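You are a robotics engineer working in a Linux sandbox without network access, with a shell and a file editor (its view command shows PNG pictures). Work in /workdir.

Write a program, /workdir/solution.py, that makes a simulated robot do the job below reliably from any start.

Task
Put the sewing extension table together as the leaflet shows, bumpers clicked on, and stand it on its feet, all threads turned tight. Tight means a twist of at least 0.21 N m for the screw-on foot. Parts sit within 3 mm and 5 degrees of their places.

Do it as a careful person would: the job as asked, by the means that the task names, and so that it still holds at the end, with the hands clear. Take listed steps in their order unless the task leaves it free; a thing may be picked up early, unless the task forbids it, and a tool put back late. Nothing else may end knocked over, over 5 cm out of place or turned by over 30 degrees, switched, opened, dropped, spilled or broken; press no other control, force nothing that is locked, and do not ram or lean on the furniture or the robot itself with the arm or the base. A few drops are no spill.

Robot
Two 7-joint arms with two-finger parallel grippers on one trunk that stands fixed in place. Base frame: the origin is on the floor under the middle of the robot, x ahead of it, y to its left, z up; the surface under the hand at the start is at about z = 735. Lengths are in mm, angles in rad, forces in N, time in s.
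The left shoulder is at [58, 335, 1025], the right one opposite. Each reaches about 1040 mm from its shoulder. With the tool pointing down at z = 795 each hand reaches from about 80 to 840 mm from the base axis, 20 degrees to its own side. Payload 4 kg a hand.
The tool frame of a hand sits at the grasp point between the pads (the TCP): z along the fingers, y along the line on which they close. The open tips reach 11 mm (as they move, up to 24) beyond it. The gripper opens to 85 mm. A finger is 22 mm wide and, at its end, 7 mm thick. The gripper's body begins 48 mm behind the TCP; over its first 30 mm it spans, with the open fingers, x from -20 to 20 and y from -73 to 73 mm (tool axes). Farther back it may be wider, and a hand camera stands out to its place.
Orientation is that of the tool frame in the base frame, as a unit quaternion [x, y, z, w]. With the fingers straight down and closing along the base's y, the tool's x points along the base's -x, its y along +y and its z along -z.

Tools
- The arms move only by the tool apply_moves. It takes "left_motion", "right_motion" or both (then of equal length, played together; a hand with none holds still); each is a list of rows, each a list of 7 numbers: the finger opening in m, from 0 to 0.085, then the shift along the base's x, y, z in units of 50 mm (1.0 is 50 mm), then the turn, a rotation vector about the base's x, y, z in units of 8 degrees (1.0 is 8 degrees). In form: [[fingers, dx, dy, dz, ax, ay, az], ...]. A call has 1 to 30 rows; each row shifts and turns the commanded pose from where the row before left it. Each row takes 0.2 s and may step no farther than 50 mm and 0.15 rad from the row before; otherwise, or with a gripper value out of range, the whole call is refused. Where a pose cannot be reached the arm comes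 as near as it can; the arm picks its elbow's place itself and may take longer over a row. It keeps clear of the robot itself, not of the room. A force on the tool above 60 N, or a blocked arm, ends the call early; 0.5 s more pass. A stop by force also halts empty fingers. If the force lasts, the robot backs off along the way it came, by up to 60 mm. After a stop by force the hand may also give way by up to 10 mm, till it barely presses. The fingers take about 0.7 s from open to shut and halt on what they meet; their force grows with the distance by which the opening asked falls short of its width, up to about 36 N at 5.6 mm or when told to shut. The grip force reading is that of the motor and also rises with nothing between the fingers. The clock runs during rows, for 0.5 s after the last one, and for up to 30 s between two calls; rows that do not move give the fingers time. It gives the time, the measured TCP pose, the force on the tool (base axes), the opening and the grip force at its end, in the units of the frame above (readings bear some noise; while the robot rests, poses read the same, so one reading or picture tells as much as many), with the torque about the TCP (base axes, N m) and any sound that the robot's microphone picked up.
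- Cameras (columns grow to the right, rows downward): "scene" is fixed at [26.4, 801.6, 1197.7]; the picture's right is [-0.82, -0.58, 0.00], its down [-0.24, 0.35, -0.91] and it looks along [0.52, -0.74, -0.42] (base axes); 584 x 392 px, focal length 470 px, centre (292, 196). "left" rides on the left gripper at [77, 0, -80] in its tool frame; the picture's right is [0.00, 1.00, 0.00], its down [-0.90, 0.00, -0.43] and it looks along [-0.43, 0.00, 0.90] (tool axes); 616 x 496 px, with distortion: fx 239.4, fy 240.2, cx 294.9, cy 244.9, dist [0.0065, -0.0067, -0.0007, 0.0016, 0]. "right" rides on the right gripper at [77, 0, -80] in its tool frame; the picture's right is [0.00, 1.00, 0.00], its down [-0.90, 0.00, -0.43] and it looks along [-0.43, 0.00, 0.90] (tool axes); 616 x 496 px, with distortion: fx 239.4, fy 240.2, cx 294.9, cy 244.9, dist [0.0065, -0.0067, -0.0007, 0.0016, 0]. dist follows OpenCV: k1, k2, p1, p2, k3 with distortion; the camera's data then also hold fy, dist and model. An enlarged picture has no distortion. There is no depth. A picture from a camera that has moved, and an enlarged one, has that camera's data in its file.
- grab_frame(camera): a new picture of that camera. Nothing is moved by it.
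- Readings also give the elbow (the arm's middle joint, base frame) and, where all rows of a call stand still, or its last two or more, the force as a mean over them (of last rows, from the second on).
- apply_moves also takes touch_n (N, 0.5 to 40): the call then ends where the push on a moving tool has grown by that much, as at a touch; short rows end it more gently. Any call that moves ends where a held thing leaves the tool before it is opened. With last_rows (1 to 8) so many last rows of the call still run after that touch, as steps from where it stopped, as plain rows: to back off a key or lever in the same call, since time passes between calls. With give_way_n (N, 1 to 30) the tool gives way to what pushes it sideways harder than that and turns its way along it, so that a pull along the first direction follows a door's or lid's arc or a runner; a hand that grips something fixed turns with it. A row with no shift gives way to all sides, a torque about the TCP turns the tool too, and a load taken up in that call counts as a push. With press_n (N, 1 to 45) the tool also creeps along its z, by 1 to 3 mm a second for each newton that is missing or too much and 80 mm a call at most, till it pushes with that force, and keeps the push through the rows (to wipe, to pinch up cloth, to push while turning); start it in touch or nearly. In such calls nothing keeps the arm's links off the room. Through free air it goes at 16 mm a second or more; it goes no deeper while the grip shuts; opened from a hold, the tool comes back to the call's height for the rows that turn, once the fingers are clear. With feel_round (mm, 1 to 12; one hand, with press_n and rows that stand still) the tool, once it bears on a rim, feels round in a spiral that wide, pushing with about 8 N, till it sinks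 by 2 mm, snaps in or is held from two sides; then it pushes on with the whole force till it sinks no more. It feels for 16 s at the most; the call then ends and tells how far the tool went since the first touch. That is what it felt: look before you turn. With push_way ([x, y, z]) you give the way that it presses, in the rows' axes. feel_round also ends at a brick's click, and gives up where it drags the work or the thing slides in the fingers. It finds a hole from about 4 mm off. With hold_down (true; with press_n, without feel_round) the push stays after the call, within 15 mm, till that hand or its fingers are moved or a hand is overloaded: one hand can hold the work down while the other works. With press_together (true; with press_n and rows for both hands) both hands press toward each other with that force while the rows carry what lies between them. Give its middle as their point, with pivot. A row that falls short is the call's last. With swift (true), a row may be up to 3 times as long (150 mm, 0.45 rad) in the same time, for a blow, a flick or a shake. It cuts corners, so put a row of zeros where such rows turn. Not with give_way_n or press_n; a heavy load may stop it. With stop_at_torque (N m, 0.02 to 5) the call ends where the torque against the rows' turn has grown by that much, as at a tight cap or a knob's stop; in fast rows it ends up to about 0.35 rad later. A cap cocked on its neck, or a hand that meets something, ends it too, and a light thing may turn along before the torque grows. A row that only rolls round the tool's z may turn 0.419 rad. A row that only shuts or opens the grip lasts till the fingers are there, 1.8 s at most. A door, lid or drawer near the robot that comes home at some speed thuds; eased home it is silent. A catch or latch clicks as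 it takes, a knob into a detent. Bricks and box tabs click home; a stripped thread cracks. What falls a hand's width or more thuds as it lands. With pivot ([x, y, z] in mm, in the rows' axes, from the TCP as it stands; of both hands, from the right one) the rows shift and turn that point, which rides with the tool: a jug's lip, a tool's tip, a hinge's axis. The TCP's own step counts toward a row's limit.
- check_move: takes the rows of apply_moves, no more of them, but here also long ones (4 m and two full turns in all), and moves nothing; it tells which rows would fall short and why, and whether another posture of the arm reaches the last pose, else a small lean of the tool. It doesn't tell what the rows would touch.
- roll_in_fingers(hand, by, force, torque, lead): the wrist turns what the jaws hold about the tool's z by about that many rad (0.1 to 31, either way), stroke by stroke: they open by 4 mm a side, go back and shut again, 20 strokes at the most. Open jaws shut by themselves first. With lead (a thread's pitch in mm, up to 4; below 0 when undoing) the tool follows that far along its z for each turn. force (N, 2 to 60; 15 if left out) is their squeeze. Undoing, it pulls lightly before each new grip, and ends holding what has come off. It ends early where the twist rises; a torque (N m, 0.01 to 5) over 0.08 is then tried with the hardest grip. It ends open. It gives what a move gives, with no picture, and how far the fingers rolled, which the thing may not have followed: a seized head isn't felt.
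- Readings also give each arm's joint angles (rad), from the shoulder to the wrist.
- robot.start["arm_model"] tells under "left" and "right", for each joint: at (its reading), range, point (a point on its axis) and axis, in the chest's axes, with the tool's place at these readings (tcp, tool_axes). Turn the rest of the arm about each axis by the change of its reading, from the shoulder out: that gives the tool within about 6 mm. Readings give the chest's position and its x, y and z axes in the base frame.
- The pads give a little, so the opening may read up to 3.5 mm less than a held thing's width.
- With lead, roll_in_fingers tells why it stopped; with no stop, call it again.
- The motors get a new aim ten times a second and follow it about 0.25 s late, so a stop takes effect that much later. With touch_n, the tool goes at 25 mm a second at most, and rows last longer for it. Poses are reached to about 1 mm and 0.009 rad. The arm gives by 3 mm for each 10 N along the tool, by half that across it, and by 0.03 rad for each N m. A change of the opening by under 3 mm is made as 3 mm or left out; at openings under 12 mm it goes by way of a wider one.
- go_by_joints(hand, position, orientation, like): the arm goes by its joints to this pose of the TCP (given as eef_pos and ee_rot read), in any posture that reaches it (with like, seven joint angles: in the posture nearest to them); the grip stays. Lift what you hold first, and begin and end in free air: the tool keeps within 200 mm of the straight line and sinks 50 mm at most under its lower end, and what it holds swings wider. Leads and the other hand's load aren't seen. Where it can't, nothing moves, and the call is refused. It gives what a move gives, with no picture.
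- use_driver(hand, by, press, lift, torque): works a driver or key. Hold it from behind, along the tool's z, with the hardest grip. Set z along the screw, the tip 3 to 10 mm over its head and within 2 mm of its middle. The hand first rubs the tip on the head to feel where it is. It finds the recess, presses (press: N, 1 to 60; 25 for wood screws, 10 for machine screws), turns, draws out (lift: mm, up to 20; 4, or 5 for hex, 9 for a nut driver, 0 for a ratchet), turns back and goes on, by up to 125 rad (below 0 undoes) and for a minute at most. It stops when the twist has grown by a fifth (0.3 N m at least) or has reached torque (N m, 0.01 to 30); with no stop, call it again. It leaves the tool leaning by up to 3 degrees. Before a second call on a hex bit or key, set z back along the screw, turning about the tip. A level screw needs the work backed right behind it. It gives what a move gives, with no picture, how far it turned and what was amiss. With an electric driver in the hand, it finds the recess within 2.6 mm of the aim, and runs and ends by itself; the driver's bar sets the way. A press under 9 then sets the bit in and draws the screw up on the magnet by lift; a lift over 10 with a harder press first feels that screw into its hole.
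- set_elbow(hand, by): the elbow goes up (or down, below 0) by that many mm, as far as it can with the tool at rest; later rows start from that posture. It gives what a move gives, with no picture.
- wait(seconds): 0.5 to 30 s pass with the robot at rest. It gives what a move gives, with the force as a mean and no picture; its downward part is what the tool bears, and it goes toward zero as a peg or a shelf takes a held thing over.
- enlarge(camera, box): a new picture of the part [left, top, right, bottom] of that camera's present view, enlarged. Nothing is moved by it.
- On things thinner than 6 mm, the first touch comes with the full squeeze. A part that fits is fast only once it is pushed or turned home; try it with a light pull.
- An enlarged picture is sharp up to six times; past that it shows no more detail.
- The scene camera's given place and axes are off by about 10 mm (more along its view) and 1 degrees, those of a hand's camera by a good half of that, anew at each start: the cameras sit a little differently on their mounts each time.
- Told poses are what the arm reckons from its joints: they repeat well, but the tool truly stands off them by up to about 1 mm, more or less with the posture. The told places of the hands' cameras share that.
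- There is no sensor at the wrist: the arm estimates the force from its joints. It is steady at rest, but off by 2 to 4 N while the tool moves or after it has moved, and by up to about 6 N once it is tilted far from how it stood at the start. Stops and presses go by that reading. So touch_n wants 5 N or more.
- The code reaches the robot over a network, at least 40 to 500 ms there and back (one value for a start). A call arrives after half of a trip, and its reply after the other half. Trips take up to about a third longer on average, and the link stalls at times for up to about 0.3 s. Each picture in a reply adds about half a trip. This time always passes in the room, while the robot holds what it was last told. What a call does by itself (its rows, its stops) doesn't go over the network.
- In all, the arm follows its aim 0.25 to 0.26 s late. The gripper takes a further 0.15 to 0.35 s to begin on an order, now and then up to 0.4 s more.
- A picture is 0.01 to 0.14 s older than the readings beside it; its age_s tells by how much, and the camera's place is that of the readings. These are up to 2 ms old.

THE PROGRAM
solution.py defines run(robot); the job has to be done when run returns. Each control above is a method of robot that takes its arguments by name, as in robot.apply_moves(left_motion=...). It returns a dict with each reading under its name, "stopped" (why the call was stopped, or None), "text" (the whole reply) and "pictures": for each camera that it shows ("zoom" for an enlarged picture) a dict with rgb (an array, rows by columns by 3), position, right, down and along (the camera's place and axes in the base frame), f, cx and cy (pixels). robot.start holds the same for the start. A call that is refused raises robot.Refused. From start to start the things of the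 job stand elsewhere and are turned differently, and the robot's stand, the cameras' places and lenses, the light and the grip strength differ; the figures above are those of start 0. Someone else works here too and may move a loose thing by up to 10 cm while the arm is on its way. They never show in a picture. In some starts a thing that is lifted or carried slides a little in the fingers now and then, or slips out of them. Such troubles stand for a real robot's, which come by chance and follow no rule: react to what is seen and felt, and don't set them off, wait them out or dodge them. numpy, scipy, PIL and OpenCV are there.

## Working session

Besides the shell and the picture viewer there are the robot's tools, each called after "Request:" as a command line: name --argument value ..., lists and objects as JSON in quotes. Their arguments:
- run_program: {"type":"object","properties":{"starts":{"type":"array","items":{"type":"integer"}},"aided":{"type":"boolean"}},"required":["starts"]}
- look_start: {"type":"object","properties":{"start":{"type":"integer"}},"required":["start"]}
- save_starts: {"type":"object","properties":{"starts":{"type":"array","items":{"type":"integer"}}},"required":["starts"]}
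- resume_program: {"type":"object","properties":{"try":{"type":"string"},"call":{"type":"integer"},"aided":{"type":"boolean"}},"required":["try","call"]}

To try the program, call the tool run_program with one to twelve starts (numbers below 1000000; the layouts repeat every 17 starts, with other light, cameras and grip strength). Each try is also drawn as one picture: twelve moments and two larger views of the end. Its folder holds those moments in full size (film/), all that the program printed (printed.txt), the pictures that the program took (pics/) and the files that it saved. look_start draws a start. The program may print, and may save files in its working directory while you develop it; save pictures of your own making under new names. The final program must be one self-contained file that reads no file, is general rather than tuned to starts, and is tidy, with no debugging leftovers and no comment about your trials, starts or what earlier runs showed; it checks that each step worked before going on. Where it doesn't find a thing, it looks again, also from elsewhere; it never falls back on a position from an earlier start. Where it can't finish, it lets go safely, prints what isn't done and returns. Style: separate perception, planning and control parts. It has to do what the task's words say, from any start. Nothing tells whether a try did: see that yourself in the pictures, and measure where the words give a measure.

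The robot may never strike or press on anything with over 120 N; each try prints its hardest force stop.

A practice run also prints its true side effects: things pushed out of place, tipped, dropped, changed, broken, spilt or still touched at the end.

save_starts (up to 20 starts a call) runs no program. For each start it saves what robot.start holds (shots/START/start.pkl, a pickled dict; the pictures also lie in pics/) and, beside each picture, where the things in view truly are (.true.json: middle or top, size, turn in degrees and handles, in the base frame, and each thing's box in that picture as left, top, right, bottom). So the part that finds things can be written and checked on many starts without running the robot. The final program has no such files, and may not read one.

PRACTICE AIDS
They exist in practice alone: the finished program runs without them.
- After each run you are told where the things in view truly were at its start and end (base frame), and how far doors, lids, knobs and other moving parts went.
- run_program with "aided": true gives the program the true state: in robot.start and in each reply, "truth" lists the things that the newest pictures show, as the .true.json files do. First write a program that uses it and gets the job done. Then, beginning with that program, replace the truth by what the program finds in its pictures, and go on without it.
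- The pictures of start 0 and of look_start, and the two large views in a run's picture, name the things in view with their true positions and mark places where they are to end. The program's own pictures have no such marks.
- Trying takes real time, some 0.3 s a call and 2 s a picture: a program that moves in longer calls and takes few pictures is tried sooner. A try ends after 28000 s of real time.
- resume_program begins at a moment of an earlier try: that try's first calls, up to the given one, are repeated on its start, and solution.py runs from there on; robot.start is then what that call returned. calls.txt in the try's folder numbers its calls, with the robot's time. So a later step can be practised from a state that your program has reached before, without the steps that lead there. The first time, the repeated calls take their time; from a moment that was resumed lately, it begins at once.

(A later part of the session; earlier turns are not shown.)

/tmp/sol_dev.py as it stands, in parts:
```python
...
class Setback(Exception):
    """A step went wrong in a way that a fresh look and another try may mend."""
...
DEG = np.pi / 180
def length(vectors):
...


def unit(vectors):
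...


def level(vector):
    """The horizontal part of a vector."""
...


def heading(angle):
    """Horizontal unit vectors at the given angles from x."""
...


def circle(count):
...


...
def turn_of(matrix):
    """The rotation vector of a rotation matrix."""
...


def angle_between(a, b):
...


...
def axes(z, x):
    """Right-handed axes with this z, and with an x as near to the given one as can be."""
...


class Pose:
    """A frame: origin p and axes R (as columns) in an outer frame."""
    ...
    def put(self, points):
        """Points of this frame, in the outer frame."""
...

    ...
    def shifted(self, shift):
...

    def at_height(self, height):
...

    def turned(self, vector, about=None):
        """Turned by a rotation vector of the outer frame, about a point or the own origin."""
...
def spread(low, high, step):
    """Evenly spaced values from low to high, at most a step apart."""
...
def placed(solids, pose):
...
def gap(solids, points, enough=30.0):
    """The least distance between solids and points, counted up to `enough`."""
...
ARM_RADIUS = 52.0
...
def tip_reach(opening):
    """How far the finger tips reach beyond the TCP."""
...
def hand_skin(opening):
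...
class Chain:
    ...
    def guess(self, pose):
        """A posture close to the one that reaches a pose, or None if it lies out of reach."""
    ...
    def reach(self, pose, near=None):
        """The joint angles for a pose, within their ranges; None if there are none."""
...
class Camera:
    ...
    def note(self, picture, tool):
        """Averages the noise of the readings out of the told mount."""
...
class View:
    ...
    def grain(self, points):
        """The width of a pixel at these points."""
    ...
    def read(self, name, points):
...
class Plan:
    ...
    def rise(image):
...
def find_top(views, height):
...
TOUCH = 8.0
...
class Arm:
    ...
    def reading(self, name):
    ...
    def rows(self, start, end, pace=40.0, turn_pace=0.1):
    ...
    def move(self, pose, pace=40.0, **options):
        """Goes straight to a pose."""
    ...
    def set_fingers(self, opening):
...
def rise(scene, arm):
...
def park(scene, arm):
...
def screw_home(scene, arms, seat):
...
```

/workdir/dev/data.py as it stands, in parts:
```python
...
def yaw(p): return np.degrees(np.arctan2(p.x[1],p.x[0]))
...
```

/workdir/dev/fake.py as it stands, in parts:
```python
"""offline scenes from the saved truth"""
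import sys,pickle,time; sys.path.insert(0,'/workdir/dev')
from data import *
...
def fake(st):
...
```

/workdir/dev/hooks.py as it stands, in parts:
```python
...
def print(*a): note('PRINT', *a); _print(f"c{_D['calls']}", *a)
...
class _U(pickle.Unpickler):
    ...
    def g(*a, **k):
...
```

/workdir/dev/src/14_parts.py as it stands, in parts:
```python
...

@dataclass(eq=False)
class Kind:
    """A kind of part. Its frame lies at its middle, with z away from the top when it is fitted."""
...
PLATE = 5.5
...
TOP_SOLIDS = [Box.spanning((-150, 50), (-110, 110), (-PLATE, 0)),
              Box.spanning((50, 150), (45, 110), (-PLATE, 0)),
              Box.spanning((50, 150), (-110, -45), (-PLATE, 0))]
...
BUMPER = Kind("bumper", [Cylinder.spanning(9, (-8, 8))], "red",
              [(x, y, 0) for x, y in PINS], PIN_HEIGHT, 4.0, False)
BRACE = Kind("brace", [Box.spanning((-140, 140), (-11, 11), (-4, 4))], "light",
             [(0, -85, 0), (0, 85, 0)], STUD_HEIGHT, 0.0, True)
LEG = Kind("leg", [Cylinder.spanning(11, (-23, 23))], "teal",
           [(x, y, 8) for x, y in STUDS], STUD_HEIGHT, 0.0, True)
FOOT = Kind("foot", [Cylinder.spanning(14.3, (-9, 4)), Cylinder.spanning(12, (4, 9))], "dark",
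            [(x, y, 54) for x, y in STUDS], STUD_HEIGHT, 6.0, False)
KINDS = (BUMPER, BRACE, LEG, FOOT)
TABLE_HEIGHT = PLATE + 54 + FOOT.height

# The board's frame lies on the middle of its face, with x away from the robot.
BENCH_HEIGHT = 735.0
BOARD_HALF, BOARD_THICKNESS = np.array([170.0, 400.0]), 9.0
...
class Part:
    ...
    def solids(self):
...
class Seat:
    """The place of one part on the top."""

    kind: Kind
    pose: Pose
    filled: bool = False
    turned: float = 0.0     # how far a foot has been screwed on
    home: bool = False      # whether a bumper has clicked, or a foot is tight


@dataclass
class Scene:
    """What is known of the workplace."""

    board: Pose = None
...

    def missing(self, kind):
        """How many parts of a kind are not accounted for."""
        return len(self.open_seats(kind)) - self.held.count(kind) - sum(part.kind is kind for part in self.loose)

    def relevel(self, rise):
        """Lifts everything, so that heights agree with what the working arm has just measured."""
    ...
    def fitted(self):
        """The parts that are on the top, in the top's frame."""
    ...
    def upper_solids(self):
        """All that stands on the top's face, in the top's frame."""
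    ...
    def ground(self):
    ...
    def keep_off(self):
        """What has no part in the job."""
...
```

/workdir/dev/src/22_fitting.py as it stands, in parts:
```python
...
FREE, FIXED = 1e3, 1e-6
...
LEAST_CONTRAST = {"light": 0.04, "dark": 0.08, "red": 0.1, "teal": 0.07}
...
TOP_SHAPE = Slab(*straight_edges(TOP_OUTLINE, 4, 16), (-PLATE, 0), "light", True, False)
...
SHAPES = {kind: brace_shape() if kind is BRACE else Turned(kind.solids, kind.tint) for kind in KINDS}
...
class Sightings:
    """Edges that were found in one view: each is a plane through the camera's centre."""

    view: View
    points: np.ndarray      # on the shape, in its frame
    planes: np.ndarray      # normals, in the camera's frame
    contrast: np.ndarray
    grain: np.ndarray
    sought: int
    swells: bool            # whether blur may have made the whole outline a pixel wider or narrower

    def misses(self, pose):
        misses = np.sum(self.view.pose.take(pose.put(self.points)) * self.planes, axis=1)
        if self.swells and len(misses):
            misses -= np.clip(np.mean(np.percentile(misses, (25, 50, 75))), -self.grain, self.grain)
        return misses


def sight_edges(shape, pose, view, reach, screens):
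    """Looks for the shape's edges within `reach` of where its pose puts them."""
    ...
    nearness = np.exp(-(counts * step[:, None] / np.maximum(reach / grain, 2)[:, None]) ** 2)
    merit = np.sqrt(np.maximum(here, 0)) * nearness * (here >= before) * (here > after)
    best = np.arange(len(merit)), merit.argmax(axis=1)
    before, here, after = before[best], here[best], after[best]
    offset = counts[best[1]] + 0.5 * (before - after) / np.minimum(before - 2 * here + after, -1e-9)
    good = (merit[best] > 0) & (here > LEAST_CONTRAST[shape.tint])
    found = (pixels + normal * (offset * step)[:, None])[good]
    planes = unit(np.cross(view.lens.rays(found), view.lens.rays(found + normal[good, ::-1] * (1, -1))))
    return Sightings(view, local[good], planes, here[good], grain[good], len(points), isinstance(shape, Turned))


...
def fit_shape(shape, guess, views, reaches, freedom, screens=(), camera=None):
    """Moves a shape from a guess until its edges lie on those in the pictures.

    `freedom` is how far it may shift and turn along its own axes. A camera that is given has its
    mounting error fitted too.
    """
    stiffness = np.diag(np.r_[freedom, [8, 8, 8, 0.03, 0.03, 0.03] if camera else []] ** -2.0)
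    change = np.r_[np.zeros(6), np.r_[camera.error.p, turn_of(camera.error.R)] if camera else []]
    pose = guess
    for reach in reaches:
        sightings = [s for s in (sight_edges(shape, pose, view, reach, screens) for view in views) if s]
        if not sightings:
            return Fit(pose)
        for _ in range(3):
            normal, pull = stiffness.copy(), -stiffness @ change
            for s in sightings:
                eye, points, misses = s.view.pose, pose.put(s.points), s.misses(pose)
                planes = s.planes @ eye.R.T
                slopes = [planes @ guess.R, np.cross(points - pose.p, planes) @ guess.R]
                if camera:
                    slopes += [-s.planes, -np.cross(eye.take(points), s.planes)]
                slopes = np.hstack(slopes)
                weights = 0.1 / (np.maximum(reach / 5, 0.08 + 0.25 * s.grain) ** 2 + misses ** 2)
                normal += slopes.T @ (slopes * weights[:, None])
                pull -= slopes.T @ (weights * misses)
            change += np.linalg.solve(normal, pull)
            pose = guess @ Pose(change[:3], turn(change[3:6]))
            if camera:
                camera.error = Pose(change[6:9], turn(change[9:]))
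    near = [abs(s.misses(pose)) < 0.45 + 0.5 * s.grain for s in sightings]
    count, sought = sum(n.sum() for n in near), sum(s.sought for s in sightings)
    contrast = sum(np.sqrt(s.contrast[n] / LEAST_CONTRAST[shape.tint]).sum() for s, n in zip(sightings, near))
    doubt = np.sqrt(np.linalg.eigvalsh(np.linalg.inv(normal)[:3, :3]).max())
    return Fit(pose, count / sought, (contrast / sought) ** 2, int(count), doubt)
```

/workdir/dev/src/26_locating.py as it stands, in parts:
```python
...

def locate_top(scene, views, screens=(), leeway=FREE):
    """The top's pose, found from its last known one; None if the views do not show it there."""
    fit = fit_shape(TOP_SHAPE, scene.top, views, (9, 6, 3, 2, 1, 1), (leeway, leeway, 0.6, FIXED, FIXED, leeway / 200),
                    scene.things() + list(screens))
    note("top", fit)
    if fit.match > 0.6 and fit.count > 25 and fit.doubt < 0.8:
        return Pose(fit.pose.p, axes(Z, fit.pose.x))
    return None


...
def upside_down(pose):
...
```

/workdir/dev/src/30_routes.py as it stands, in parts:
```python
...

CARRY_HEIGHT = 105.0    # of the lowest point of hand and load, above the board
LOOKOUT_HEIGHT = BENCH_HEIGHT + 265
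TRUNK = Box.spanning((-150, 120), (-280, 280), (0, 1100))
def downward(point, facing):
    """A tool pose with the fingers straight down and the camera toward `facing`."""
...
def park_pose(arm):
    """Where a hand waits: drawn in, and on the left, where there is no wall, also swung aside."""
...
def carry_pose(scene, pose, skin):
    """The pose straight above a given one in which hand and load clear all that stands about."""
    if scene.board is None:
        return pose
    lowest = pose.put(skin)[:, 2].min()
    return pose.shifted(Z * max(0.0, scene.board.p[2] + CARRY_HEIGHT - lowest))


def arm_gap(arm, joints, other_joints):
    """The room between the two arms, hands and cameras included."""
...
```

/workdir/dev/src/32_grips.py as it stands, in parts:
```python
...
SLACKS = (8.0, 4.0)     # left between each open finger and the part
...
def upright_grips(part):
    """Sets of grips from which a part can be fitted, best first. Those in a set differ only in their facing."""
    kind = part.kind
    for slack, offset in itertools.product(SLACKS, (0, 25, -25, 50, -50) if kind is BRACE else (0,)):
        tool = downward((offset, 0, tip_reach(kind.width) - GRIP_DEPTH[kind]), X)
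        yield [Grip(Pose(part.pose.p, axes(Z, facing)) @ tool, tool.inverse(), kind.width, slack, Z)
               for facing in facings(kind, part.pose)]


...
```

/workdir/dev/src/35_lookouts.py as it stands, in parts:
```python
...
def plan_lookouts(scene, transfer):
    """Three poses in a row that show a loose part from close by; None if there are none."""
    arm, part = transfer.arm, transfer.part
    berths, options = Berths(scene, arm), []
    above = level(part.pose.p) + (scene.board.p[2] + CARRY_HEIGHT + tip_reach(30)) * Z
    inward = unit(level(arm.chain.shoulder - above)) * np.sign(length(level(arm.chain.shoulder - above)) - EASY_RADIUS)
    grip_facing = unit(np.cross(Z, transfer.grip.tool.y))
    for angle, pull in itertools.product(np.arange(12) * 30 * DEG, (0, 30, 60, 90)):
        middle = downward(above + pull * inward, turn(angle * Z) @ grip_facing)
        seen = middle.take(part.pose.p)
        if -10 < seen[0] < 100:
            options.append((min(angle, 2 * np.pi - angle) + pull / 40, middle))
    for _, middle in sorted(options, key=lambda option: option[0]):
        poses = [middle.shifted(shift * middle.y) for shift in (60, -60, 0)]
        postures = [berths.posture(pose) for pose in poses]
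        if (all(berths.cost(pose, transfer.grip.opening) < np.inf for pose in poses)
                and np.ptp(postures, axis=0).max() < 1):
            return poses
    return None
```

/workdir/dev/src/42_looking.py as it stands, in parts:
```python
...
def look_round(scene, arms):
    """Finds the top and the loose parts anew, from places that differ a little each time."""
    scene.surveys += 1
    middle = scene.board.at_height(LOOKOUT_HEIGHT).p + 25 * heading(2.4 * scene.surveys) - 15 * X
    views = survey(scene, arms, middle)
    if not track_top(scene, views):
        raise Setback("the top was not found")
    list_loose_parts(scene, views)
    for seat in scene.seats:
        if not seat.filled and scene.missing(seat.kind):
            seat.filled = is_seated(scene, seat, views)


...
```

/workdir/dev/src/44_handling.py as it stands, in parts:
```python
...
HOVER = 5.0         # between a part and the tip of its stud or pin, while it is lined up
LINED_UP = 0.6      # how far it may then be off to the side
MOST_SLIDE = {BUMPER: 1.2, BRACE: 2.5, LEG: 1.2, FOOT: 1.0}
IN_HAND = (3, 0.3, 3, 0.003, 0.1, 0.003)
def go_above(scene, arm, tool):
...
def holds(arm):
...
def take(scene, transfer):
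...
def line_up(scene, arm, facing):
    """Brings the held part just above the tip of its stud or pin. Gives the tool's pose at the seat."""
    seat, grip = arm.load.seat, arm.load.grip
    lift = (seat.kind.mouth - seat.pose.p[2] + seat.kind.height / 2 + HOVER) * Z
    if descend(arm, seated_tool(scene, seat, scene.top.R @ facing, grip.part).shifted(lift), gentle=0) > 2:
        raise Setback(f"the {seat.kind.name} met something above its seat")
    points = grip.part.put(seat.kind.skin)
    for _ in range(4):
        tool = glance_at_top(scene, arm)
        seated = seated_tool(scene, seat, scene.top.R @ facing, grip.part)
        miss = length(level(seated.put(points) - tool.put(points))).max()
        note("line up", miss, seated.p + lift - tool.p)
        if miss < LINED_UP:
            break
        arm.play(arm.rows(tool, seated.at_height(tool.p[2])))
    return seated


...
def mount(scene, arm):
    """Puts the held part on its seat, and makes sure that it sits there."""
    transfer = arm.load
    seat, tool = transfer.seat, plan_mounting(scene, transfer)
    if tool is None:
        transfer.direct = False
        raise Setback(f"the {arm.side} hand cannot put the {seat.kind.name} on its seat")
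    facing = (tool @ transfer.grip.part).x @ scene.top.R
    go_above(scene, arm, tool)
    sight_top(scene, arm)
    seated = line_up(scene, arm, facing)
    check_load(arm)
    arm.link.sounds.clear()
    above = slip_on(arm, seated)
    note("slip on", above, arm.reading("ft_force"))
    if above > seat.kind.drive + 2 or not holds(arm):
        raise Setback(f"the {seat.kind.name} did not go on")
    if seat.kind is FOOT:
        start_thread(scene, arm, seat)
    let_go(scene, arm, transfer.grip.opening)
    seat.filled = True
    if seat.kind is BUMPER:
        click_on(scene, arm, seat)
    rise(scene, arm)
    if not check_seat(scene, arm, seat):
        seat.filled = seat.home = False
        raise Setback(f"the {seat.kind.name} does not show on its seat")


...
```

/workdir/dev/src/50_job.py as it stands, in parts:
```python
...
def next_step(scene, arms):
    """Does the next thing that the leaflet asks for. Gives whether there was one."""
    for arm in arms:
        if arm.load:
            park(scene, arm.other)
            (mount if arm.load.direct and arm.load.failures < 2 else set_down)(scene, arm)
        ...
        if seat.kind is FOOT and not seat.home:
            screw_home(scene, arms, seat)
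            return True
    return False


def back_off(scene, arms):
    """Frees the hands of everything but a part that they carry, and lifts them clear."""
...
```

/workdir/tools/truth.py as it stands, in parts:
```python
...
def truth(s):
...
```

```bash
cd /workdir; cat > dev/ed.py <<'EOF'
def sub(f,a,b,n=1):
    p='/workdir/dev/src/'+f; s=open(p).read(); assert s.count(a)>=1,(f,a); open(p,'w').write(s.replace(a,b,n))
def redef(f,name,new):
    """replace a top-level def/class (with its decorators)"""
    import ast
    p='/workdir/dev/src/'+f; s=open(p).read(); L=s.split('\n')
    n=[x for x in ast.parse(s).body if getattr(x,'name',None)==name][0]
    a=min([n.lineno]+[d.lineno for d in n.decorator_list])-1; b=n.end_lineno
    new=new.strip('\n').split('\n') if new else []
    open(p,'w').write('\n'.join(L[:a]+new+L[b+(0 if new else 2):]))
EOF
python3 - <<'EOF'
import sys; sys.path.insert(0,'/workdir/dev')
from ed import *
# ---- multi-shape fit
sub('22_fitting.py','''    contrast: np.ndarray
    grain: np.ndarray
    sought: int
    swells: bool            # whether blur may have made the whole outline a pixel wider or narrower
''','''    contrast: np.ndarray    # in units of the least that counts
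    grain: np.ndarray
    sought: int
    swells: bool            # whether blur may have made the whole outline a pixel wider or narrower
    play: float = 0.0       # how far the edges may truly lie from where the shape has them
''')
sub('22_fitting.py','''    return Sightings(view, local[good], planes, here[good], grain[good], len(points), isinstance(shape, Turned))
''','''    contrast = here[good] / LEAST_CONTRAST[shape.tint]
    return Sightings(view, local[good], planes, contrast, grain[good], len(points), isinstance(shape, Turned))


class Assembly:
    """The top in a given attitude, known by its outline and by the legs and bumpers that are on it."""

    PLAY = {LEG: 0.7, BUMPER: 0.3}

    def __init__(self, scene, attitude):
        parts = scene.fitted()
        self.pieces = [(TOP_SHAPE, attitude, placed(scene.upper_solids(), attitude), 0.0)]
        for part in parts:
            if part.kind in self.PLAY:
                others = TOP_SOLIDS + [solid for other in parts if other is not part for solid in other.solids()]
                self.pieces.append((SHAPES[part.kind], attitude @ part.pose, placed(others, attitude),
                                    self.PLAY[part.kind]))

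    def sight(self, pose, view, reach, screens):
        for shape, place, others, play in self.pieces:
            found = sight_edges(shape, pose @ place, view, reach, list(screens) + placed(others, pose))
            if found:
                found.points, found.play = place.put(found.points), play
                yield found


def sight(shape, pose, views, reach, screens):
    if isinstance(shape, Assembly):
        return [found for view in views for found in shape.sight(pose, view, reach, screens)]
    return [found for found in (sight_edges(shape, pose, view, reach, screens) for view in views) if found]
''')
sub('22_fitting.py','''[s for s in (sight_edges(shape, pose, view, reach, screens) for view in views) if s]''','sight(shape, pose, views, reach, screens)')
sub('22_fitting.py','0.08 + 0.25 * s.grain) ** 2','0.08 + 0.25 * s.grain + s.play) ** 2')
sub('22_fitting.py','< 0.45 + 0.5 * s.grain for','< 0.45 + 0.5 * s.grain + s.play for')
sub('22_fitting.py','np.sqrt(s.contrast[n] / LEAST_CONTRAST[shape.tint]).sum()','np.sqrt(s.contrast[n]).sum()')
redef('26_locating.py','locate_top','''
def locate_top(scene, guess, views, screens=(), leeway=5.0):
    """The top's pose, found from a guess that is about `leeway` off; None if the views do not show it there."""
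    attitude, tilt = Pose(R=guess.R), 0.01 if is_on_its_feet(guess) else FIXED
    reaches = [reach for reach in (24, 16, 9, 6, 3, 2, 1, 1) if reach < 3 + 2 * leeway]
    fit = fit_shape(Assembly(scene, attitude), Pose(guess.p), views, reaches,
                    (leeway, leeway, 0.6, tilt, tilt, leeway / 200), screens)
    note("top", fit, (fit.pose.p - guess.p), turn_of(fit.pose.R)[2] / DEG)
    return fit.pose @ attitude if fit.match > 0.6 and fit.count > 25 and fit.doubt < 0.8 else None


def search_top(scene, views, screens=()):
    """The top's pose, wherever it lies on its face or, once put together, stands; None if it is not found."""
    top = locate_top(scene, scene.top, views, screens, leeway=20)
    top = top or locate_top(scene, find_top(views, scene.board.p[2] + PLATE).pose, views, screens)
    if top is None and scene.is_assembled():
        standing = upside_down(find_top(views, scene.board.p[2] + TABLE_HEIGHT).pose.shifted(-PLATE * Z))
        return locate_top(scene, standing, views, screens)
    return top
''')
redef('42_looking.py','track_top','''
def track_top(scene, views, screens=(), leeway=5.0):
    """Brings the top's pose up to date. Given several views, it searches for a top that is not where it was."""
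    screens = list(screens) + [solid for part in scene.loose for solid in part.solids()]
    top = locate_top(scene, scene.top, views, screens, leeway)
    if top is None and len(views) > 1:
        top = search_top(scene, views, screens)
    if top is not None:
        if is_on_its_face(top):
            scene.relevel(top.p[2] - PLATE - scene.board.p[2])
        scene.top = top
    return top is not None
''')
sub('42_looking.py','''    middle = scene.board.at_height(LOOKOUT_HEIGHT).p + 25 * heading(2.4 * scene.surveys) - 15 * X
''','''    height = max(LOOKOUT_HEIGHT, scene.clear_height() + 70)
    middle = scene.board.at_height(height).p + 25 * heading(2.4 * scene.surveys) - 15 * X
''')
# ---- parts
sub('14_parts.py','''TABLE_HEIGHT = PLATE + 54 + FOOT.height
''','''TABLE_HEIGHT = PLATE + 54 + FOOT.height
TABLE_CORNERS = np.array(list(itertools.product((-150, 150), (-110, 110), (-PLATE, TABLE_HEIGHT - PLATE))))
''')
sub('14_parts.py','''@dataclass(eq=False)
class Part:''','''def is_on_its_face(top):
    return top.z[2] > 0.9


def is_on_its_feet(top):
    return top.z[2] < -np.cos(4 * DEG)


@dataclass(eq=False)
class Part:''')
sub('14_parts.py','''    def missing(self, kind):''','''    def is_assembled(self):
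        return all(seat.filled for seat in self.seats)

    def clear_height(self):
        """The height above which nothing of the kit stands in the way."""
        return self.top.put(TABLE_CORNERS)[:, 2].max() + 27

    def missing(self, kind):''')
sub('30_routes.py','CARRY_HEIGHT = 105.0    # of the lowest point of hand and load, above the board\n','')
sub('30_routes.py','scene.board.p[2] + CARRY_HEIGHT - lowest','scene.clear_height() - lowest')
sub('35_lookouts.py','scene.board.p[2] + CARRY_HEIGHT + tip_reach(30)','scene.clear_height() + tip_reach(30)')
sub('32_grips.py','''    for slack, offset in itertools.product(SLACKS, (0, 25, -25, 50, -50) if kind is BRACE else (0,)):''','''    # A brace is held a little off its middle, so that the hand's camera sees the hole at its front.
    for slack, offset in itertools.product(SLACKS, (30, 50, 0, -30) if kind is BRACE else (0,)):''')
# ---- handling
sub('44_handling.py','MOST_SLIDE = {BUMPER: 1.2, BRACE: 2.5, LEG: 1.2, FOOT: 1.0}','MOST_SLIDE = {BUMPER: 1.5, BRACE: 3.0, LEG: 1.5, FOOT: 1.8}\nPROBES = np.vstack([np.zeros(3), 0.7 * circle(4), 1.5 * circle(7)])')
redef('44_handling.py','slip_on','''
def lower(arm, height, pace, touch):
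    """Goes straight down to a height, or till it touches."""
    arm.play(arm.rows(arm.pose, arm.pose.at_height(height), pace), touch_n=touch)
    return arm.pose.p[2]


def find_mouth(arm, seat, seated):
    """Feels round the aim till the held part sinks on to its stud or pin. Gives whether it did."""
    mouth = seated.shifted(seat.approach * Z)
    sinks = min(3.5, seat.approach - seat.kind.drive - 3)
    for count, probe in enumerate(PROBES):
        if count:
            arm.move(arm.pose.at_height(mouth.p[2] + 3))
            arm.move(mouth.shifted(probe + 3 * Z))
        depth = mouth.p[2] - lower(arm, mouth.p[2] - 6, 1.5, TOUCH)
        note("probe", probe, depth, arm.pose.p - mouth.p)
        if depth > sinks:
            return True
    return False


def slip_on(arm, seat, seated):
    """Lowers the held part on to its seat, as far as it goes without being driven. Gives whether it got there."""
    if not find_mouth(arm, seat, seated):
        return False
    if seat.kind is FOOT:
        return True
    for touch in (TOUCH, 2 * TOUCH):
        if arm.pose.p[2] > seated.p[2] + 6:
            lower(arm, seated.p[2] + 3, 20, touch)
        if arm.pose.p[2] < seated.p[2] + 6 and lower(arm, seated.p[2] - 2, 1.3, touch) < seated.p[2] + seat.kind.drive + 2:
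            return True
    return False
''')
sub('44_handling.py','''    lift = (seat.kind.mouth - seat.pose.p[2] + seat.kind.height / 2 + HOVER) * Z
''','''    lift = (seat.approach + HOVER) * Z
''')
sub('44_handling.py','''    above = slip_on(arm, seated)
    note("slip on", above, arm.reading("ft_force"))
    if above > seat.kind.drive + 2 or not holds(arm):
        raise Setback(f"the {seat.kind.name} did not go on")
''','''    if not (slip_on(arm, seat, seated) and holds(arm)):
        raise Setback(f"the {seat.kind.name} did not go on")
    note("slip on", arm.pose.p - seated.p, arm.reading("ft_force"))
''')
sub('14_parts.py','''a foot is tight
''','''a foot is tight

    @property
    def approach(self):
        """How high above its seat the part meets its stud or pin."""
        return self.kind.mouth - self.pose.p[2] + self.kind.height / 2
''')
sub('50_job.py','''            screw_home(scene, arms, seat)
            return True
''','''            screw_home(scene, arms, seat)
            return True
    if not is_on_its_feet(scene.top):
        turn_over(scene, arms)
        return True
''')
EOF
cat > dev/src/38_hauls.py <<'EOF'
# ======================================================================================
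# Planning: turning the table over
# ======================================================================================
# The table is dragged to where there is room, tipped on to a long side, and tipped again on to its feet.

SIDE_LEAN = 99.1 * DEG      # on a long side, it rests on the top's edge and on two feet
BACK_OFF = 60.0             # the straight way in to a grip and out of it
TABLE_PARTS = [Part(seat.kind, seat.pose) for seat in Scene().seats]
TABLE_SKIN = np.vstack([solid.skin(25) for solid in TOP_SOLIDS]
                       + [part.pose.put(FOOT.skin) for part in TABLE_PARTS if part.kind is FOOT])


@dataclass
class Haul:
    """One hand moves the table by a leg or a brace."""

    arm: "Arm"
    tool: Pose          # in the top's frame
    width: float
    path: list          # the poses of the top

    @property
    def opening(self):
        return self.width + 2 * SLACKS[0]

    def tools(self):
        return [top @ self.tool for top in self.path]


def backed_off(tool, distance=BACK_OFF):
    return tool.shifted(-distance * tool.z)


def table_solids(but=None):
    return TOP_SOLIDS + [solid for part in TABLE_PARTS if part is not but for solid in part.solids()]


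def rolled(top, way, angle):
    """The poses through which the table rolls over its edges toward a level direction."""
    count, floor, path = int(angle / (2 * DEG)) + 1, top.put(TABLE_SKIN)[:, 2].min(), [top]
    step = np.cross(Z, way) * angle / count
    for _ in range(count):
        edge = TABLE_SKIN[path[-1].turned(step / 2).put(TABLE_SKIN)[:, 2].argmin()]
        pose = path[-1].turned(step, about=path[-1].put(edge))
        path.append(pose.shifted(Z * (floor - pose.put(TABLE_SKIN)[:, 2].min())))
    return path


def slid(start, end):
    """The poses through which the table slides and turns between two poses."""
    shift, vector = end.p - start.p, turn_of(end.R @ start.R.T)
    count = int(max(length(shift) / 8, length(vector) / (2.5 * DEG))) + 1
    return [start.shifted(share * shift).turned(share * vector) for share in np.linspace(0, 1, count + 1)]


@functools.lru_cache(maxsize=None)
def leg_grips(side):
    """Tool poses in the top's frame that take a leg of one long side from outside."""
    grips = []
    for leg in (part for part in TABLE_PARTS if part.kind is LEG and side * part.pose.p[1] > 0):
        others = table_solids(but=leg)
        for slope, sign in itertools.product(np.array([-35, -27, -19, 30, 38, 46, 54]) * DEG, (-1, 1)):
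            frame = axes(-side * np.cos(slope) * Y - np.sin(slope) * Z, sign * Z)
            tools = [Pose(leg.pose.p + along * Z - 12 * frame[:, 2], frame) for along in spread(-10, 10, 2)]
            rooms = [min([gap(others, tool.put(hand_skin(LEG.width)))]
                         + [gap(others, backed_off(tool, back).put(hand_skin(LEG.width + 2 * SLACKS[0])))
                            for back in (0, 15, 30)]) for tool in tools]
            if max(rooms) > 2:
                grips.append(tools[int(np.argmax(rooms))])
    return grips


def brace_grips():
    """Tool poses in the top's frame that take a brace from above."""
    return [downward(part.pose.p + (tip_reach(BRACE.width) - 2) * Z, facing)
            for part in TABLE_PARTS if part.kind is BRACE for facing in (X, -X)]


def haul_cost(scene, haul):
    """How awkward a haul is for its arm; infinite if the arm cannot do it with room to spare."""
    arm, tools, skin = haul.arm, haul.tools(), hand_skin(haul.opening)
    first, last = backed_off(tools[0]), backed_off(tools[-1])
    way = ([(carry_pose(Scene(scene.board, haul.path[0]), first, skin), haul.path[0]), (first, haul.path[0])]
           + list(zip(tools, haul.path))[:-1:4]
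           + [(tools[-1], haul.path[-1]), (last, haul.path[-1]),
              (carry_pose(Scene(scene.board, haul.path[-1]), last, skin), haul.path[-1])])
    parked, walls, postures, room = arm.other.chain.reach(park_pose(arm.other)), scene.keep_off() + [TRUNK], [], 60.0
    for tool, top in way:
        joints = arm.chain.reach(tool, postures[-1] if postures else None)
        if joints is None or (postures and abs(joints - postures[-1]).max() > 0.8):
            return np.inf
        postures.append(joints)
        bones, hand = arm.chain.bones(joints)[20:], tool.put(skin)
        room = min(room, gap(walls, hand, room), arm_gap(arm, joints, parked), 2 * gap(scene.ground(), hand),
                   gap(walls[:-1] + scene.ground() + placed(TOP_SOLIDS, top), bones, 200) - ARM_RADIUS)
        if room < 8:
            return np.inf
    margin = min((postures - arm.chain.low).min(), (arm.chain.high - postures).min())
    return 30 / room + 0.3 / (margin + 0.1) + 0.3 * abs(np.diff(postures, axis=0)).sum() + 0.1 * abs(postures[0] - arm.joints).max()


def best_haul(scene, hauls):
    """The least awkward of some hauls, with its cost."""
    return min(((haul_cost(scene, haul), haul) for haul in hauls), key=lambda option: option[0], default=(np.inf, None))


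def has_room(scene, path):
    return all(gap(scene.keep_off(), top.put(TABLE_SKIN)) > 4 for top in path[::3] + path[-1:])


def is_on_board(scene, top, margin):
    """Whether the table's feet are over the board, with some to spare."""
    feet = scene.board.take(top.put([part.pose.p for part in TABLE_PARTS if part.kind is FOOT]))
    return np.all(abs(feet[:, :2]) < BOARD_HALF - margin)


def plan_tipping(scene, arms, top, way, angle):
    """The best haul that tips the table toward a direction, with its cost."""
    path = rolled(top, way, angle)
    if not (has_room(scene, path) and is_on_board(scene, path[-1], 12)):
        return np.inf, None
    side = -1 if is_on_its_face(top) and top.y @ way > 0 or top.y[2] < -0.5 else 1
    return best_haul(scene, [Haul(arm, tool, LEG.width, path) for arm in arms for tool in leg_grips(side)])


def plan_from_face(scene, arms, top):
    """The first of the two hauls that turn over a table which lies on its face, with the cost of both."""
    options = [(np.inf, None)]
    for way in (top.y, -top.y):
        on_side = rolled(top, way, SIDE_LEAN)[-1]
        cost = plan_tipping(scene, arms, on_side, way, np.pi - SIDE_LEAN)[0]
        if cost < np.inf:
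            first_cost, haul = plan_tipping(scene, arms, top, way, SIDE_LEAN)
            options.append((cost + first_cost, haul))
    return min(options, key=lambda option: option[0])


def plan_dragging(scene, arms):
    """A haul that drags the table to, or toward, a place where it can be turned over; None if there is none."""
    places = [scene.board @ Pose((0, y, PLATE)) for y in (-40, -100, -160, 30, 100)]
    costs = [plan_from_face(scene, arms, place)[0] for place in places]
    note("places", np.array(costs))
    if min(costs) == np.inf:
        return None
    place = places[int(np.argmin(costs))]
    paths = [slid(scene.top, goal) for goal in (place, place.turned(np.pi * Z))]
    for share in (1, 0.7, 0.4):
        parts = [path[:int(share * len(path)) + 1] for path in paths if len(path) < min(map(len, paths)) + 15]
        cost, haul = best_haul(scene, [Haul(arm, tool, BRACE.width, path) for path in parts if has_room(scene, path)
                                       for arm in arms for tool in brace_grips()])
        if cost < np.inf:
            return haul
    return None


def plan_haul(scene, arms):
    """The next haul toward standing the table on its feet; None if there is none."""
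    if is_on_its_face(scene.top):
        cost, haul = plan_from_face(scene, arms, scene.top)
        return haul if cost < np.inf else plan_dragging(scene, arms)
    onward = unit(level(scene.top.z))
    for way, angle in ((onward, np.pi - SIDE_LEAN), (-onward, SIDE_LEAN)):
        cost, haul = plan_tipping(scene, arms, scene.top, way, angle)
        if cost < np.inf:
            return haul
    return None
EOF
cat > dev/src/48_turning.py <<'EOF'
# ======================================================================================
# Control: turning the table over
# ======================================================================================

def follow(arm, tools):
    """Takes the tool through a row of poses. Gives the reason if it was stopped."""
    return arm.play([row for start, end in zip(tools, tools[1:]) for row in arm.rows(start, end)])


def take_hold(scene, haul):
    arm, tool = haul.arm, haul.tools()[0]
    park(scene, arm.other)
    rise(scene, arm)
    arm.set_fingers(haul.opening)
    go_above(scene, arm, backed_off(tool))
    arm.move(backed_off(tool))
    arm.move(backed_off(tool, 4), pace=20, touch_n=1.5 * TOUCH)
    if length(arm.pose.p - backed_off(tool, 4).p) < 3:
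        arm.move(tool, pace=1.6, touch_n=1.5 * TOUCH)
    note("at hold", tool.take(arm.pose.p), arm.reading("ft_force"))
    if length(arm.pose.p - tool.p) < 3:
        arm.set_fingers(0)
        if abs(arm.opening - haul.width + 1) < 4:
            return
    leave_hold(scene, haul)
    raise Setback("the fingers did not get hold of the table")


def leave_hold(scene, haul):
    arm = haul.arm
    arm.set_fingers(haul.opening)
    arm.move(backed_off(arm.pose), pace=15)
    rise(scene, arm)


def turn_over(scene, arms):
    """Does the next haul toward standing the table on its feet, and looks where that has left it."""
    haul = plan_haul(scene, arms)
    if haul is None:
        raise Setback("no way was found to turn the table over")
    arm, tools = haul.arm, haul.tools()
    note("haul", arm.side, haul.tool, haul.path[0], haul.path[-1])
    take_hold(scene, haul)
    stopped = follow(arm, tools)
    note("hauled", tools[-1].take(arm.pose.p), turn_of(arm.pose.R @ tools[-1].R.T) / DEG, arm.opening, arm.reading("ft_force"), arm.reading("torque"), arm.joints)
    scene.top = haul.path[-1]
    if stopped and abs(arm.opening - haul.width + 1) < 4:
        reached = int(np.argmin([length(tool.p - arm.pose.p) for tool in tools]))
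        follow(arm, [arm.pose] + tools[reached::-1])
        scene.top = haul.path[0]
    elif stopped:
        scene.top = max(haul.path[0], haul.path[-1], key=lambda top: top.p[2] * (not is_on_its_feet(top)))
    leave_hold(scene, haul)
    if stopped:
        raise Setback(f"the {arm.side} hand was stopped while it moved the table: {stopped}")
    look_round(scene, arms)
EOF
cat > /tmp/flip.py <<'EOF'
import sys; sys.path.insert(0,'/workdir/dev')
from fake import *
S.note=lambda *a: print('   ',*a)
print([(g.p.round(),round(np.degrees(np.arcsin(-g.z[2])))) for g in leg_grips(1)][:14:2])
for st in map(int,sys.argv[1:]):
    scene,arms=fake(st); scene.loose=[]
    if scene.board.x[0]<0: scene.board=scene.board.turned(np.pi*Z)
    for s in scene.seats: s.filled=s.home=True
    print('==',st,scene.board.p,scene.top.p,round(yaw(scene.top)))
    for i in range(6):
        if is_on_its_feet(scene.top): break
        t=time.time(); h=plan_haul(scene,arms)
        if h is None: print('  NONE'); break
        print('  ',h.arm.side,h.width,(h.path[0]@h.tool).p.round(),'slope',round(np.degrees(np.arcsin(-h.tool.z[2]))),'cam',(h.path[0]@h.tool).x.round(1),'->',scene.board.take(h.path[-1].p).round(),round(yaw(h.path[-1])),round(angle_between(h.path[-1].z,Z)/DEG),f'cost {haul_cost(scene,h):.1f} {time.time()-t:.1f}s')
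        scene.top=h.path[-1]
EOF
python3 dev/build.py hooks; sed -i "/unused local/d" dev/lint.py; python3 dev/lint.py; python3 /tmp/flip.py 0 1 2 3 4 5
```

```text
2605 lines
unused checkpoint
long 900 122
long 1257 122
long 1265 122
long 1476 122
long 1717 132
long 2230 123
long 2363 121
long 2434 162
[(array([-125.,   96.,   31.]), -19), (array([-125.,   95.,   35.]), 30), (array([125.,  96.,  31.]), -19), (array([125.,  95.,  35.]), 30)]
== 0 [530.  50. 744.] [530.   50.  749.5] -90
    places [inf inf inf inf inf]
  NONE
== 1 [533.  55. 744.] [533.   55.  749.5] -91
    places [inf inf inf inf inf]
  NONE
== 2 [430. -50. 744.] [430.  -50.  749.5] -90
    places [inf inf inf inf inf]
  NONE
== 3 [436.  92. 744.] [436.   92.  749.5] -89
    places [inf inf inf inf inf]
  NONE
== 4 [490.  94. 744.] [490.   94.  749.5] -91
    places [inf inf inf inf inf]
  NONE
== 5 [480. 100. 744.] [506.   54.  749.5] 0
    places [inf inf inf inf inf]
  NONE
```

```bash
cd /workdir; cat > /tmp/flip2.py <<'EOF'
import sys; sys.path.insert(0,'/workdir/dev')
from fake import *
S.note=lambda *a: print('   ',*a)
leg=[p for p in TABLE_PARTS if p.kind is LEG and p.pose.p[1]>0][0]; others=table_solids(but=leg)
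for slope in (-35,-27,-19,-10,20,30,38,46,54):
    frame=axes(-np.cos(slope*DEG)*Y-np.sin(slope*DEG)*Z,Z)
    for dep in (12,15):
      tools=[Pose(leg.pose.p+a*Z-dep*frame[:,2],frame) for a in spread(-10,10,2)]
      print(slope,dep,np.array([min(gap(others,t.put(hand_skin(22))),min(gap(others,backed_off(t,b).put(hand_skin(38))) for b in (0,15,30))) for t in tools]).round(1))
scene,arms=fake(4); scene.loose=[]
if scene.board.x[0]<0: scene.board=scene.board.turned(np.pi*Z)
top=scene.board@Pose((0,-40,PLATE)); way=top.y
p1=rolled(top,way,SIDE_LEAN); p2=rolled(p1[-1],way,np.pi-SIDE_LEAN); print(p1[-1].p,p1[-1].z,p2[-1].p,p2[-1].z,has_room(scene,p1),has_room(scene,p2),is_on_board(scene,p1[-1],12),is_on_board(scene,p2[-1],12))
for path in (p1,p2):
  for g in leg_grips(-1):
    h=Haul(arms[0],g,22,path); T=h.tools(); q=None; out=[]
    for t in T[::8]+T[-1:]:
        q=arms[0].chain.reach(t,q); out.append('-' if q is None else f'{q[4]:.1f},{q[5]:.1f},{q[6]:.1f}')
    print(g.p.round(),round(np.degrees(np.arcsin(-g.z[2]))),round(g.x[2],1),haul_cost(scene,h),out)
EOF
python3 /tmp/flip2.py
```

```text
-35 12 [-3.  -3.6 -2.7 -2.3 -2.  -2.3 -1.8 -2.5 -1.4 -1.4 -2.8]
-35 15 [-4.  -2.8 -2.7 -2.2 -0.9 -2.3 -2.  -2.1 -2.2 -0.2 -1.1]
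-27 12 [-2.5 -1.5 -0.4 -1.9 -2.2 -2.5 -1.3  0.5  1.8 -0.2 -2. ]
-27 15 [-3.2 -1.8 -0.4 -0.6 -2.6 -1.5  0.2  0.2  1.7  1.2 -0.8]
-19 12 [-1.4 -0.4 -2.4 -1.5  0.5  2.1  3.2  4.7  2.7  0.7 -0.9]
-19 15 [-1.4 -0.1 -1.5 -2.  -0.5  1.5  3.5  5.5  3.7  1.7 -0.3]
-10 12 [-0.8 -0.8  0.4  2.3  4.2  6.2  8.1  6.1  4.1  2.1  0.4]
-10 15 [0.3 1.9 2.2 2.9 4.5 6.3 8.2 6.6 4.6 2.6 0.6]
20 12 [-1.4  0.6  2.6  4.6  6.6  7.3  5.4  3.5  2.   0.9 -1.1]
20 15 [-0.4  1.6  3.6  5.6  7.6  7.1  5.5  3.9  1.9  0.1 -0.3]
30 12 [-2.5 -0.5  1.5  3.5  3.8  3.8  2.9  1.4 -0.4 -0.4 -2. ]
30 15 [-1.   1.   3.   5.   5.9  4.1  2.3  1.4  0.5 -1.5 -1.5]
38 12 [-3.  -1.   0.5  0.5  0.5  0.5  0.5  0.3 -1.7 -1.8 -2.4]
38 15 [-1.1  0.9  2.1  2.1  2.1  2.1  0.5 -0.5 -0.5 -2.3 -2.5]
46 12 [-3.2 -2.2 -2.2 -2.2 -2.2 -1.9 -1.2 -1.2 -2.3 -2.8 -2.8]
46 15 [-1.1 -1.1 -1.1 -1.1 -1.1 -0.  -0.5 -2.  -2.  -2.7 -3.2]
54 12 [-3.1 -3.3 -3.3 -3.3 -3.3 -1.5 -2.7 -2.7 -2.7 -3.3 -3.3]
54 15 [-3.1 -3.1 -3.1 -3.1 -1.3 -2.  -2.  -3.  -3.  -3.  -3.3]
[491.62 186.88 852.65] [ 0.02  0.99 -0.16] [494.29 339.81 816.  ] [-0. -0. -1.] True True True True
[-125.  -96.   31.] -19 -0.9 inf ['-', '-', '-', '0.5,2.0,0.5', '0.4,1.7,0.5', '0.4,1.4,0.6', '0.2,1.1,0.9', '0.2,1.0,1.0']
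[-125.  -96.   31.] -19 0.9 inf ['-', '-', '-', '0.5,2.0,-2.7', '0.4,1.7,-2.6', '0.4,1.4,-2.5', '0.2,1.1,-2.2', '0.2,1.0,-2.1']
[-125.  -95.   35.] 30 -0.9 inf ['-', '0.3,1.7,0.4', '0.3,1.4,0.5', '0.2,1.1,0.7', '-0.1,0.9,1.0', '-0.4,0.9,1.7', '-0.7,1.0,2.3', '-0.7,1.1,2.4']
[-125.  -95.   35.] 30 0.9 inf ['-', '0.3,1.7,-2.7', '0.3,1.4,-2.6', '0.2,1.1,-2.5', '-0.1,0.9,-2.1', '-0.4,0.9,-1.5', '-0.7,1.0,-0.9', '-0.7,1.1,-0.7']
[125. -96.  31.] -19 -0.9 inf ['-', '-', '-', '-', '-', '0.4,1.6,1.0', '0.2,1.4,1.2', '0.2,1.3,1.3']
[125. -96.  31.] -19 0.9 inf ['-', '-', '-', '-', '-', '0.4,1.6,-2.1', '0.2,1.4,-1.9', '0.2,1.3,-1.9']
[125. -95.  35.] 30 -0.9 inf ['-', '-', '-', '0.2,1.5,1.0', '-0.1,1.3,1.2', '-0.3,1.2,1.6', '-0.6,1.3,1.9', '-0.7,1.3,2.0']
[125. -95.  35.] 30 0.9 inf ['-', '-', '-', '0.2,1.5,-2.1', '-0.1,1.3,-1.9', '-0.3,1.2,-1.6', '-0.6,1.3,-1.2', '-0.7,1.3,-1.1']
[-125.  -96.   31.] -19 -0.9 inf ['0.2,1.0,1.0', '-0.1,0.9,1.6', '-0.4,1.0,2.3', '-0.6,1.1,2.6', '-0.6,1.3,2.8', '-0.6,1.5,2.9', '-0.6,1.6,2.9']
[-125.  -96.   31.] -19 0.9 inf ['0.2,1.0,-2.1', '-0.1,0.9,-1.5', '-0.4,1.0,-0.9', '-0.6,1.1,-0.5', '-0.6,1.3,-0.3', '-0.6,1.5,-0.2', '-0.6,1.6,-0.2']
[-125.  -95.   35.] 30 -0.9 inf ['-0.7,1.1,2.4', '-0.8,1.3,2.7', '-0.7,1.5,2.9', '-', '-', '-', '-']
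[-125.  -95.   35.] 30 0.9 inf ['-0.7,1.1,-0.7', '-0.8,1.3,-0.4', '-0.7,1.5,-0.3', '-0.7,1.8,-0.2', '-', '-', '-']
[125. -96.  31.] -19 -0.9 inf ['0.2,1.3,1.3', '-0.1,1.2,1.6', '-0.4,1.3,1.9', '-0.6,1.4,2.2', '-0.7,1.6,2.3', '-0.9,1.8,2.3', '-0.9,1.9,2.3']
[125. -96.  31.] -19 0.9 inf ['0.2,1.3,-1.9', '-0.1,1.2,-1.5', '-0.4,1.3,-1.2', '-0.6,1.4,-1.0', '-0.7,1.6,-0.8', '-0.9,1.8,-0.8', '-0.9,1.9,-0.8']
[125. -95.  35.] 30 -0.9 inf ['-0.7,1.3,2.0', '-0.9,1.5,2.2', '-1.0,1.7,2.3', '-', '-', '-', '-']
[125. -95.  35.] 30 0.9 inf ['-0.7,1.3,-1.1', '-0.9,1.5,-0.9', '-1.0,1.7,-0.8', '-', '-', '-', '-']
```

```bash
cd /workdir; python3 - <<'EOF'
import sys; sys.path.insert(0,'/workdir/dev')
from ed import *
redef('38_hauls.py','leg_grips','''
@functools.lru_cache(maxsize=None)
def corner_grips(side):
    """Tool poses in the top's frame that take a leg or a foot of one long side from outside, with their widths."""
    grips, slopes = [], {LEG: (-26, -20, -14, 30, 37), FOOT: (45, 55, 65)}
    for part in (part for part in TABLE_PARTS if part.kind in slopes and side * part.pose.p[1] > 0):
        others, width = table_solids(but=part), part.kind.width
        for slope, sign in itertools.product(np.array(slopes[part.kind]) * DEG, (-1, 1)):
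            frame = axes(-side * np.cos(slope) * Y - np.sin(slope) * Z, sign * Z)
            middles = part.pose.p + np.outer(spread(-8, 8, 1) if part.kind is LEG else [-2.5], Z)
            tools = [Pose(middle - 14 * frame[:, 2], frame) for middle in middles]
            rooms = [min([gap(others, tool.put(hand_skin(width)))]
                         + [gap(others, backed_off(tool, back).put(hand_skin(width + 2 * SLACKS[0])))
                            for back in (0, 15, 30)]) for tool in tools]
            if max(rooms) > 2:
                grips.append((tools[int(np.argmax(rooms))], width))
    return grips
''')
sub('38_hauls.py','[Haul(arm, tool, LEG.width, path) for arm in arms for tool in leg_grips(side)]','[Haul(arm, *grip, path) for arm in arms for grip in corner_grips(side)]')
EOF
cat > /tmp/flip2.py <<'EOF'
import sys; sys.path.insert(0,'/workdir/dev')
from fake import *
import inspect as I
src=I.getsource(S.haul_cost).replace("> 0.8):\n            return np.inf","> 0.8):\n            return f'ik{len(postures)}/{len(way)}'").replace("if room < 8:\n            return np.inf","if room < 8:\n            return f'room{len(postures)}/{len(way)} {gap(walls,hand):.0f} {arm_gap(arm,joints,parked):.0f} {gap(scene.ground(),hand):.0f} {gap(walls[:-1],bones,200)-52:.0f} {gap(placed(TOP_SOLIDS, top),bones,200)-52:.0f}'")
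g=dict(vars(S)); exec(src,g); hc=g['haul_cost']
scene,arms=fake(int(sys.argv[1])); scene.loose=[]
if scene.board.x[0]<0: scene.board=scene.board.turned(np.pi*Z)
top=scene.board@Pose((0,float(sys.argv[2]),PLATE)); way=top.y
p1=rolled(top,way,SIDE_LEAN); p2=rolled(p1[-1],way,np.pi-SIDE_LEAN)
for path,sg in ((p1,1),(p2,-1)):
  for g,w in corner_grips(-1):
    if -g.z[2]*sg>0: print(g.p.round(),round(np.degrees(np.arcsin(-g.z[2]))),round(g.x[2],1),[hc(scene,Haul(a,g,w,path)) for a in arms])
EOF
python3 /tmp/flip2.py 4 -40
```

```text
[-125.  -97.   35.] 30 -0.9 ['ik0/18', 'room3/18 30 388 -2 148 148']
[-125.  -97.   35.] 30 0.9 ['ik0/18', 'ik0/18']
[125. -97.  35.] 30 -0.9 ['ik0/18', 'room3/18 30 556 -2 138 148']
[125. -97.  35.] 30 0.9 ['ik0/18', 'ik10/18']
[-125.  -95.   70.] 45 -0.7 ['ik0/18', 'ik11/18']
[-125.  -95.   70.] 45 0.7 ['ik0/18', 'ik2/18']
[-125.  -93.   72.] 55 -0.6 ['room1/18 30 -76 30 148 148', 'ik10/18']
[-125.  -93.   72.] 55 0.6 ['room1/18 30 -76 30 148 148', 'ik10/18']
[-125.  -91.   73.] 65 -0.4 ['room1/18 30 -14 30 148 148', 'ik9/18']
[-125.  -91.   73.] 65 0.4 ['room1/18 30 -14 30 148 148', 'ik9/18']
[125. -95.  70.] 45 -0.7 ['ik0/18', 'ik8/18']
[125. -95.  70.] 45 0.7 ['ik0/18', 'ik8/18']
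[125. -93.  72.] 55 -0.6 ['ik0/18', 'ik8/18']
[125. -93.  72.] 55 0.6 ['ik0/18', 'ik8/18']
[125. -91.  73.] 65 -0.4 ['ik0/18', 'ik7/18']
[125. -91.  73.] 65 0.4 ['ik0/18', 'ik7/18']
[-125.  -98.   31.] -26 -0.9 [np.float64(5.732111356217398), 'ik5/16']
[-125.  -98.   31.] -26 0.9 ['room14/16 28 556 -2 34 113', 'ik5/16']
[-125.  -98.   30.] -20 -0.9 [np.float64(8.337141728964344), 'ik4/16']
[-125.  -98.   30.] -20 0.9 ['room13/16 28 556 -3 24 117', 'ik4/16']
[-125.  -99.   31.] -14 -1.0 ['room13/16 30 556 27 -2 121', 'ik4/16']
[-125.  -99.   31.] -14 1.0 ['room13/16 28 556 -16 -2 121', 'ik4/16']
[125. -98.  31.] -26 -0.9 ['ik15/16', 'ik0/16']
[125. -98.  31.] -26 0.9 ['room14/16 28 556 -2 34 113', 'ik0/16']
[125. -98.  30.] -20 -0.9 ['ik14/16', 'ik0/16']
[125. -98.  30.] -20 0.9 ['room13/16 28 556 -3 24 117', 'ik0/16']
[125. -99.  31.] -14 -1.0 ['room13/16 30 556 27 -2 121', 'ik0/16']
[125. -99.  31.] -14 1.0 ['room13/16 28 556 -16 -2 121', 'ik0/16']
```

```bash
cd /workdir; sed -i 's/FOOT: (45, 55, 65)/FOOT: (50, 60, 68, 76, 84)/' dev/src/38_hauls.py; cat > /tmp/flip3.py <<'EOF'
exec(open('/tmp/flip2.py').read().split('scene,arms=')[0])
for st in map(int,sys.argv[1:]):
  scene,arms=fake(st); scene.loose=[]
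  if scene.board.x[0]<0: scene.board=scene.board.turned(np.pi*Z)
  print('==',st,scene.board.p[:2],'shoulder',arms[0].chain.shoulder)
  for y in (-160,-100,-40,20):
    top=scene.board@Pose((0,y,PLATE)); way=top.y
    p1=rolled(top,way,SIDE_LEAN); p2=rolled(p1[-1],way,np.pi-SIDE_LEAN); out=[]
    for path,sg in ((p1,1),(p2,-1)):
      r=[]
      for g,w in corner_grips(-1):
        if -g.z[2]*sg>0:
          for a in arms:
            c=hc(scene,Haul(a,g,w,path))
            if not isinstance(c,str): r.append((round(float(c),1),a.side[0]+('n' if g.p[0]<0 else 'f')+str(round(np.degrees(np.arcsin(-g.z[2]))))))
      out.append(f'{len(r)}: '+' '.join(f'{n}:{c}' for c,n in sorted(r)[:3]))
    print('  ',y,has_room(scene,p1+p2),is_on_board(scene,p2[-1],12),' | '.join(out))
EOF
python3 /tmp/flip3.py 0 2 4 9 13; python3 - <<'EOF'
import sys; sys.path.insert(0,'/workdir/tools')
from truth import truth
print([(s,[ (int(t['centre'][0]),int(t['centre'][1])) for t in truth(s) if 'board' in t['name']][0]) for s in range(17)])
EOF
```

```text
== 0 [530.  50.] shoulder [  59.87  329.92 1024.8 ]
   -160 True True 0:  | 1: lf-14:7.7
   -100 True True 1: ln84:7.1 | 1: lf-20:4.6
   -40 True True 2: ln76:6.3 ln84:6.5 | 3: lf-26:5.1 ln-26:5.4 ln-20:8.0
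   20 True False 4: ln68:5.8 ln68:6.1 ln76:6.1 | 0: 
== 2 [430. -50.] shoulder [  59.97  330.12 1024.8 ]
   -160 True True 0:  | 2: lf-20:5.1 lf-14:6.5
   -100 True True 0:  | 2: lf-20:4.4 lf-26:4.5
   -40 True True 0:  | 2: lf-26:4.0 lf-20:6.5
   20 True False 2: lf84:5.2 lf84:5.7 | 0: 
== 4 [490.  94.] shoulder [  60.   329.9 1024.7]
   -160 True True 0:  | 3: lf-20:4.5 lf-26:4.6 lf-14:6.3
   -100 True True 1: ln84:6.4 | 2: lf-26:4.4 lf-20:5.1
   -40 True True 1: ln76:6.6 | 2: ln-26:5.7 ln-20:8.3
   20 True False 4: ln68:5.6 ln68:7.0 ln60:7.1 | 0: 
== 9 [391. 140.] shoulder [  60.07  330.12 1024.9 ]
   -160 True True 4: lf84:4.9 lf76:5.0 lf76:5.4 | 3: lf-26:4.0 lf-20:4.1 lf-14:6.1
   -100 True True 5: lf68:4.5 lf76:4.8 lf68:5.1 | 2: lf-26:3.9 lf-20:4.5
   -40 True True 7: lf60:4.4 lf68:4.8 lf60:5.0 | 1: lf-26:4.7
   20 True False 6: lf50:4.5 lf50:4.8 lf60:4.9 | 0: 
== 13 [530. 150.] shoulder [  59.67  330.22 1024.7 ]
   -160 True True 2: ln84:6.1 ln76:8.6 | 4: lf-26:4.4 lf-20:5.5 ln-26:5.5
   -100 True True 4: ln76:6.2 ln76:6.6 ln68:7.2 | 2: ln-26:4.8 ln-20:5.2
   -40 True True 5: ln68:5.1 ln60:5.8 ln68:6.4 | 2: ln-26:4.6 ln-20:7.8
   20 True False 4: ln60:5.1 ln50:5.3 ln50:5.8 | 0: 
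[(0, (530, 50)), (1, (533, 55)), (2, (430, -50)), (3, (436, 92)), (4, (490, 94)), (5, (480, 100)), (6, (385, -36)), (7, (389, 85)), (8, (379, 99)), (9, (391, 140)), (10, (480, 150)), (11, (470, 39)), (12, (434, 51)), (13, (530, 150)), (14, (480, 100)), (15, (541, -38)), (16, (439, 57))]
```

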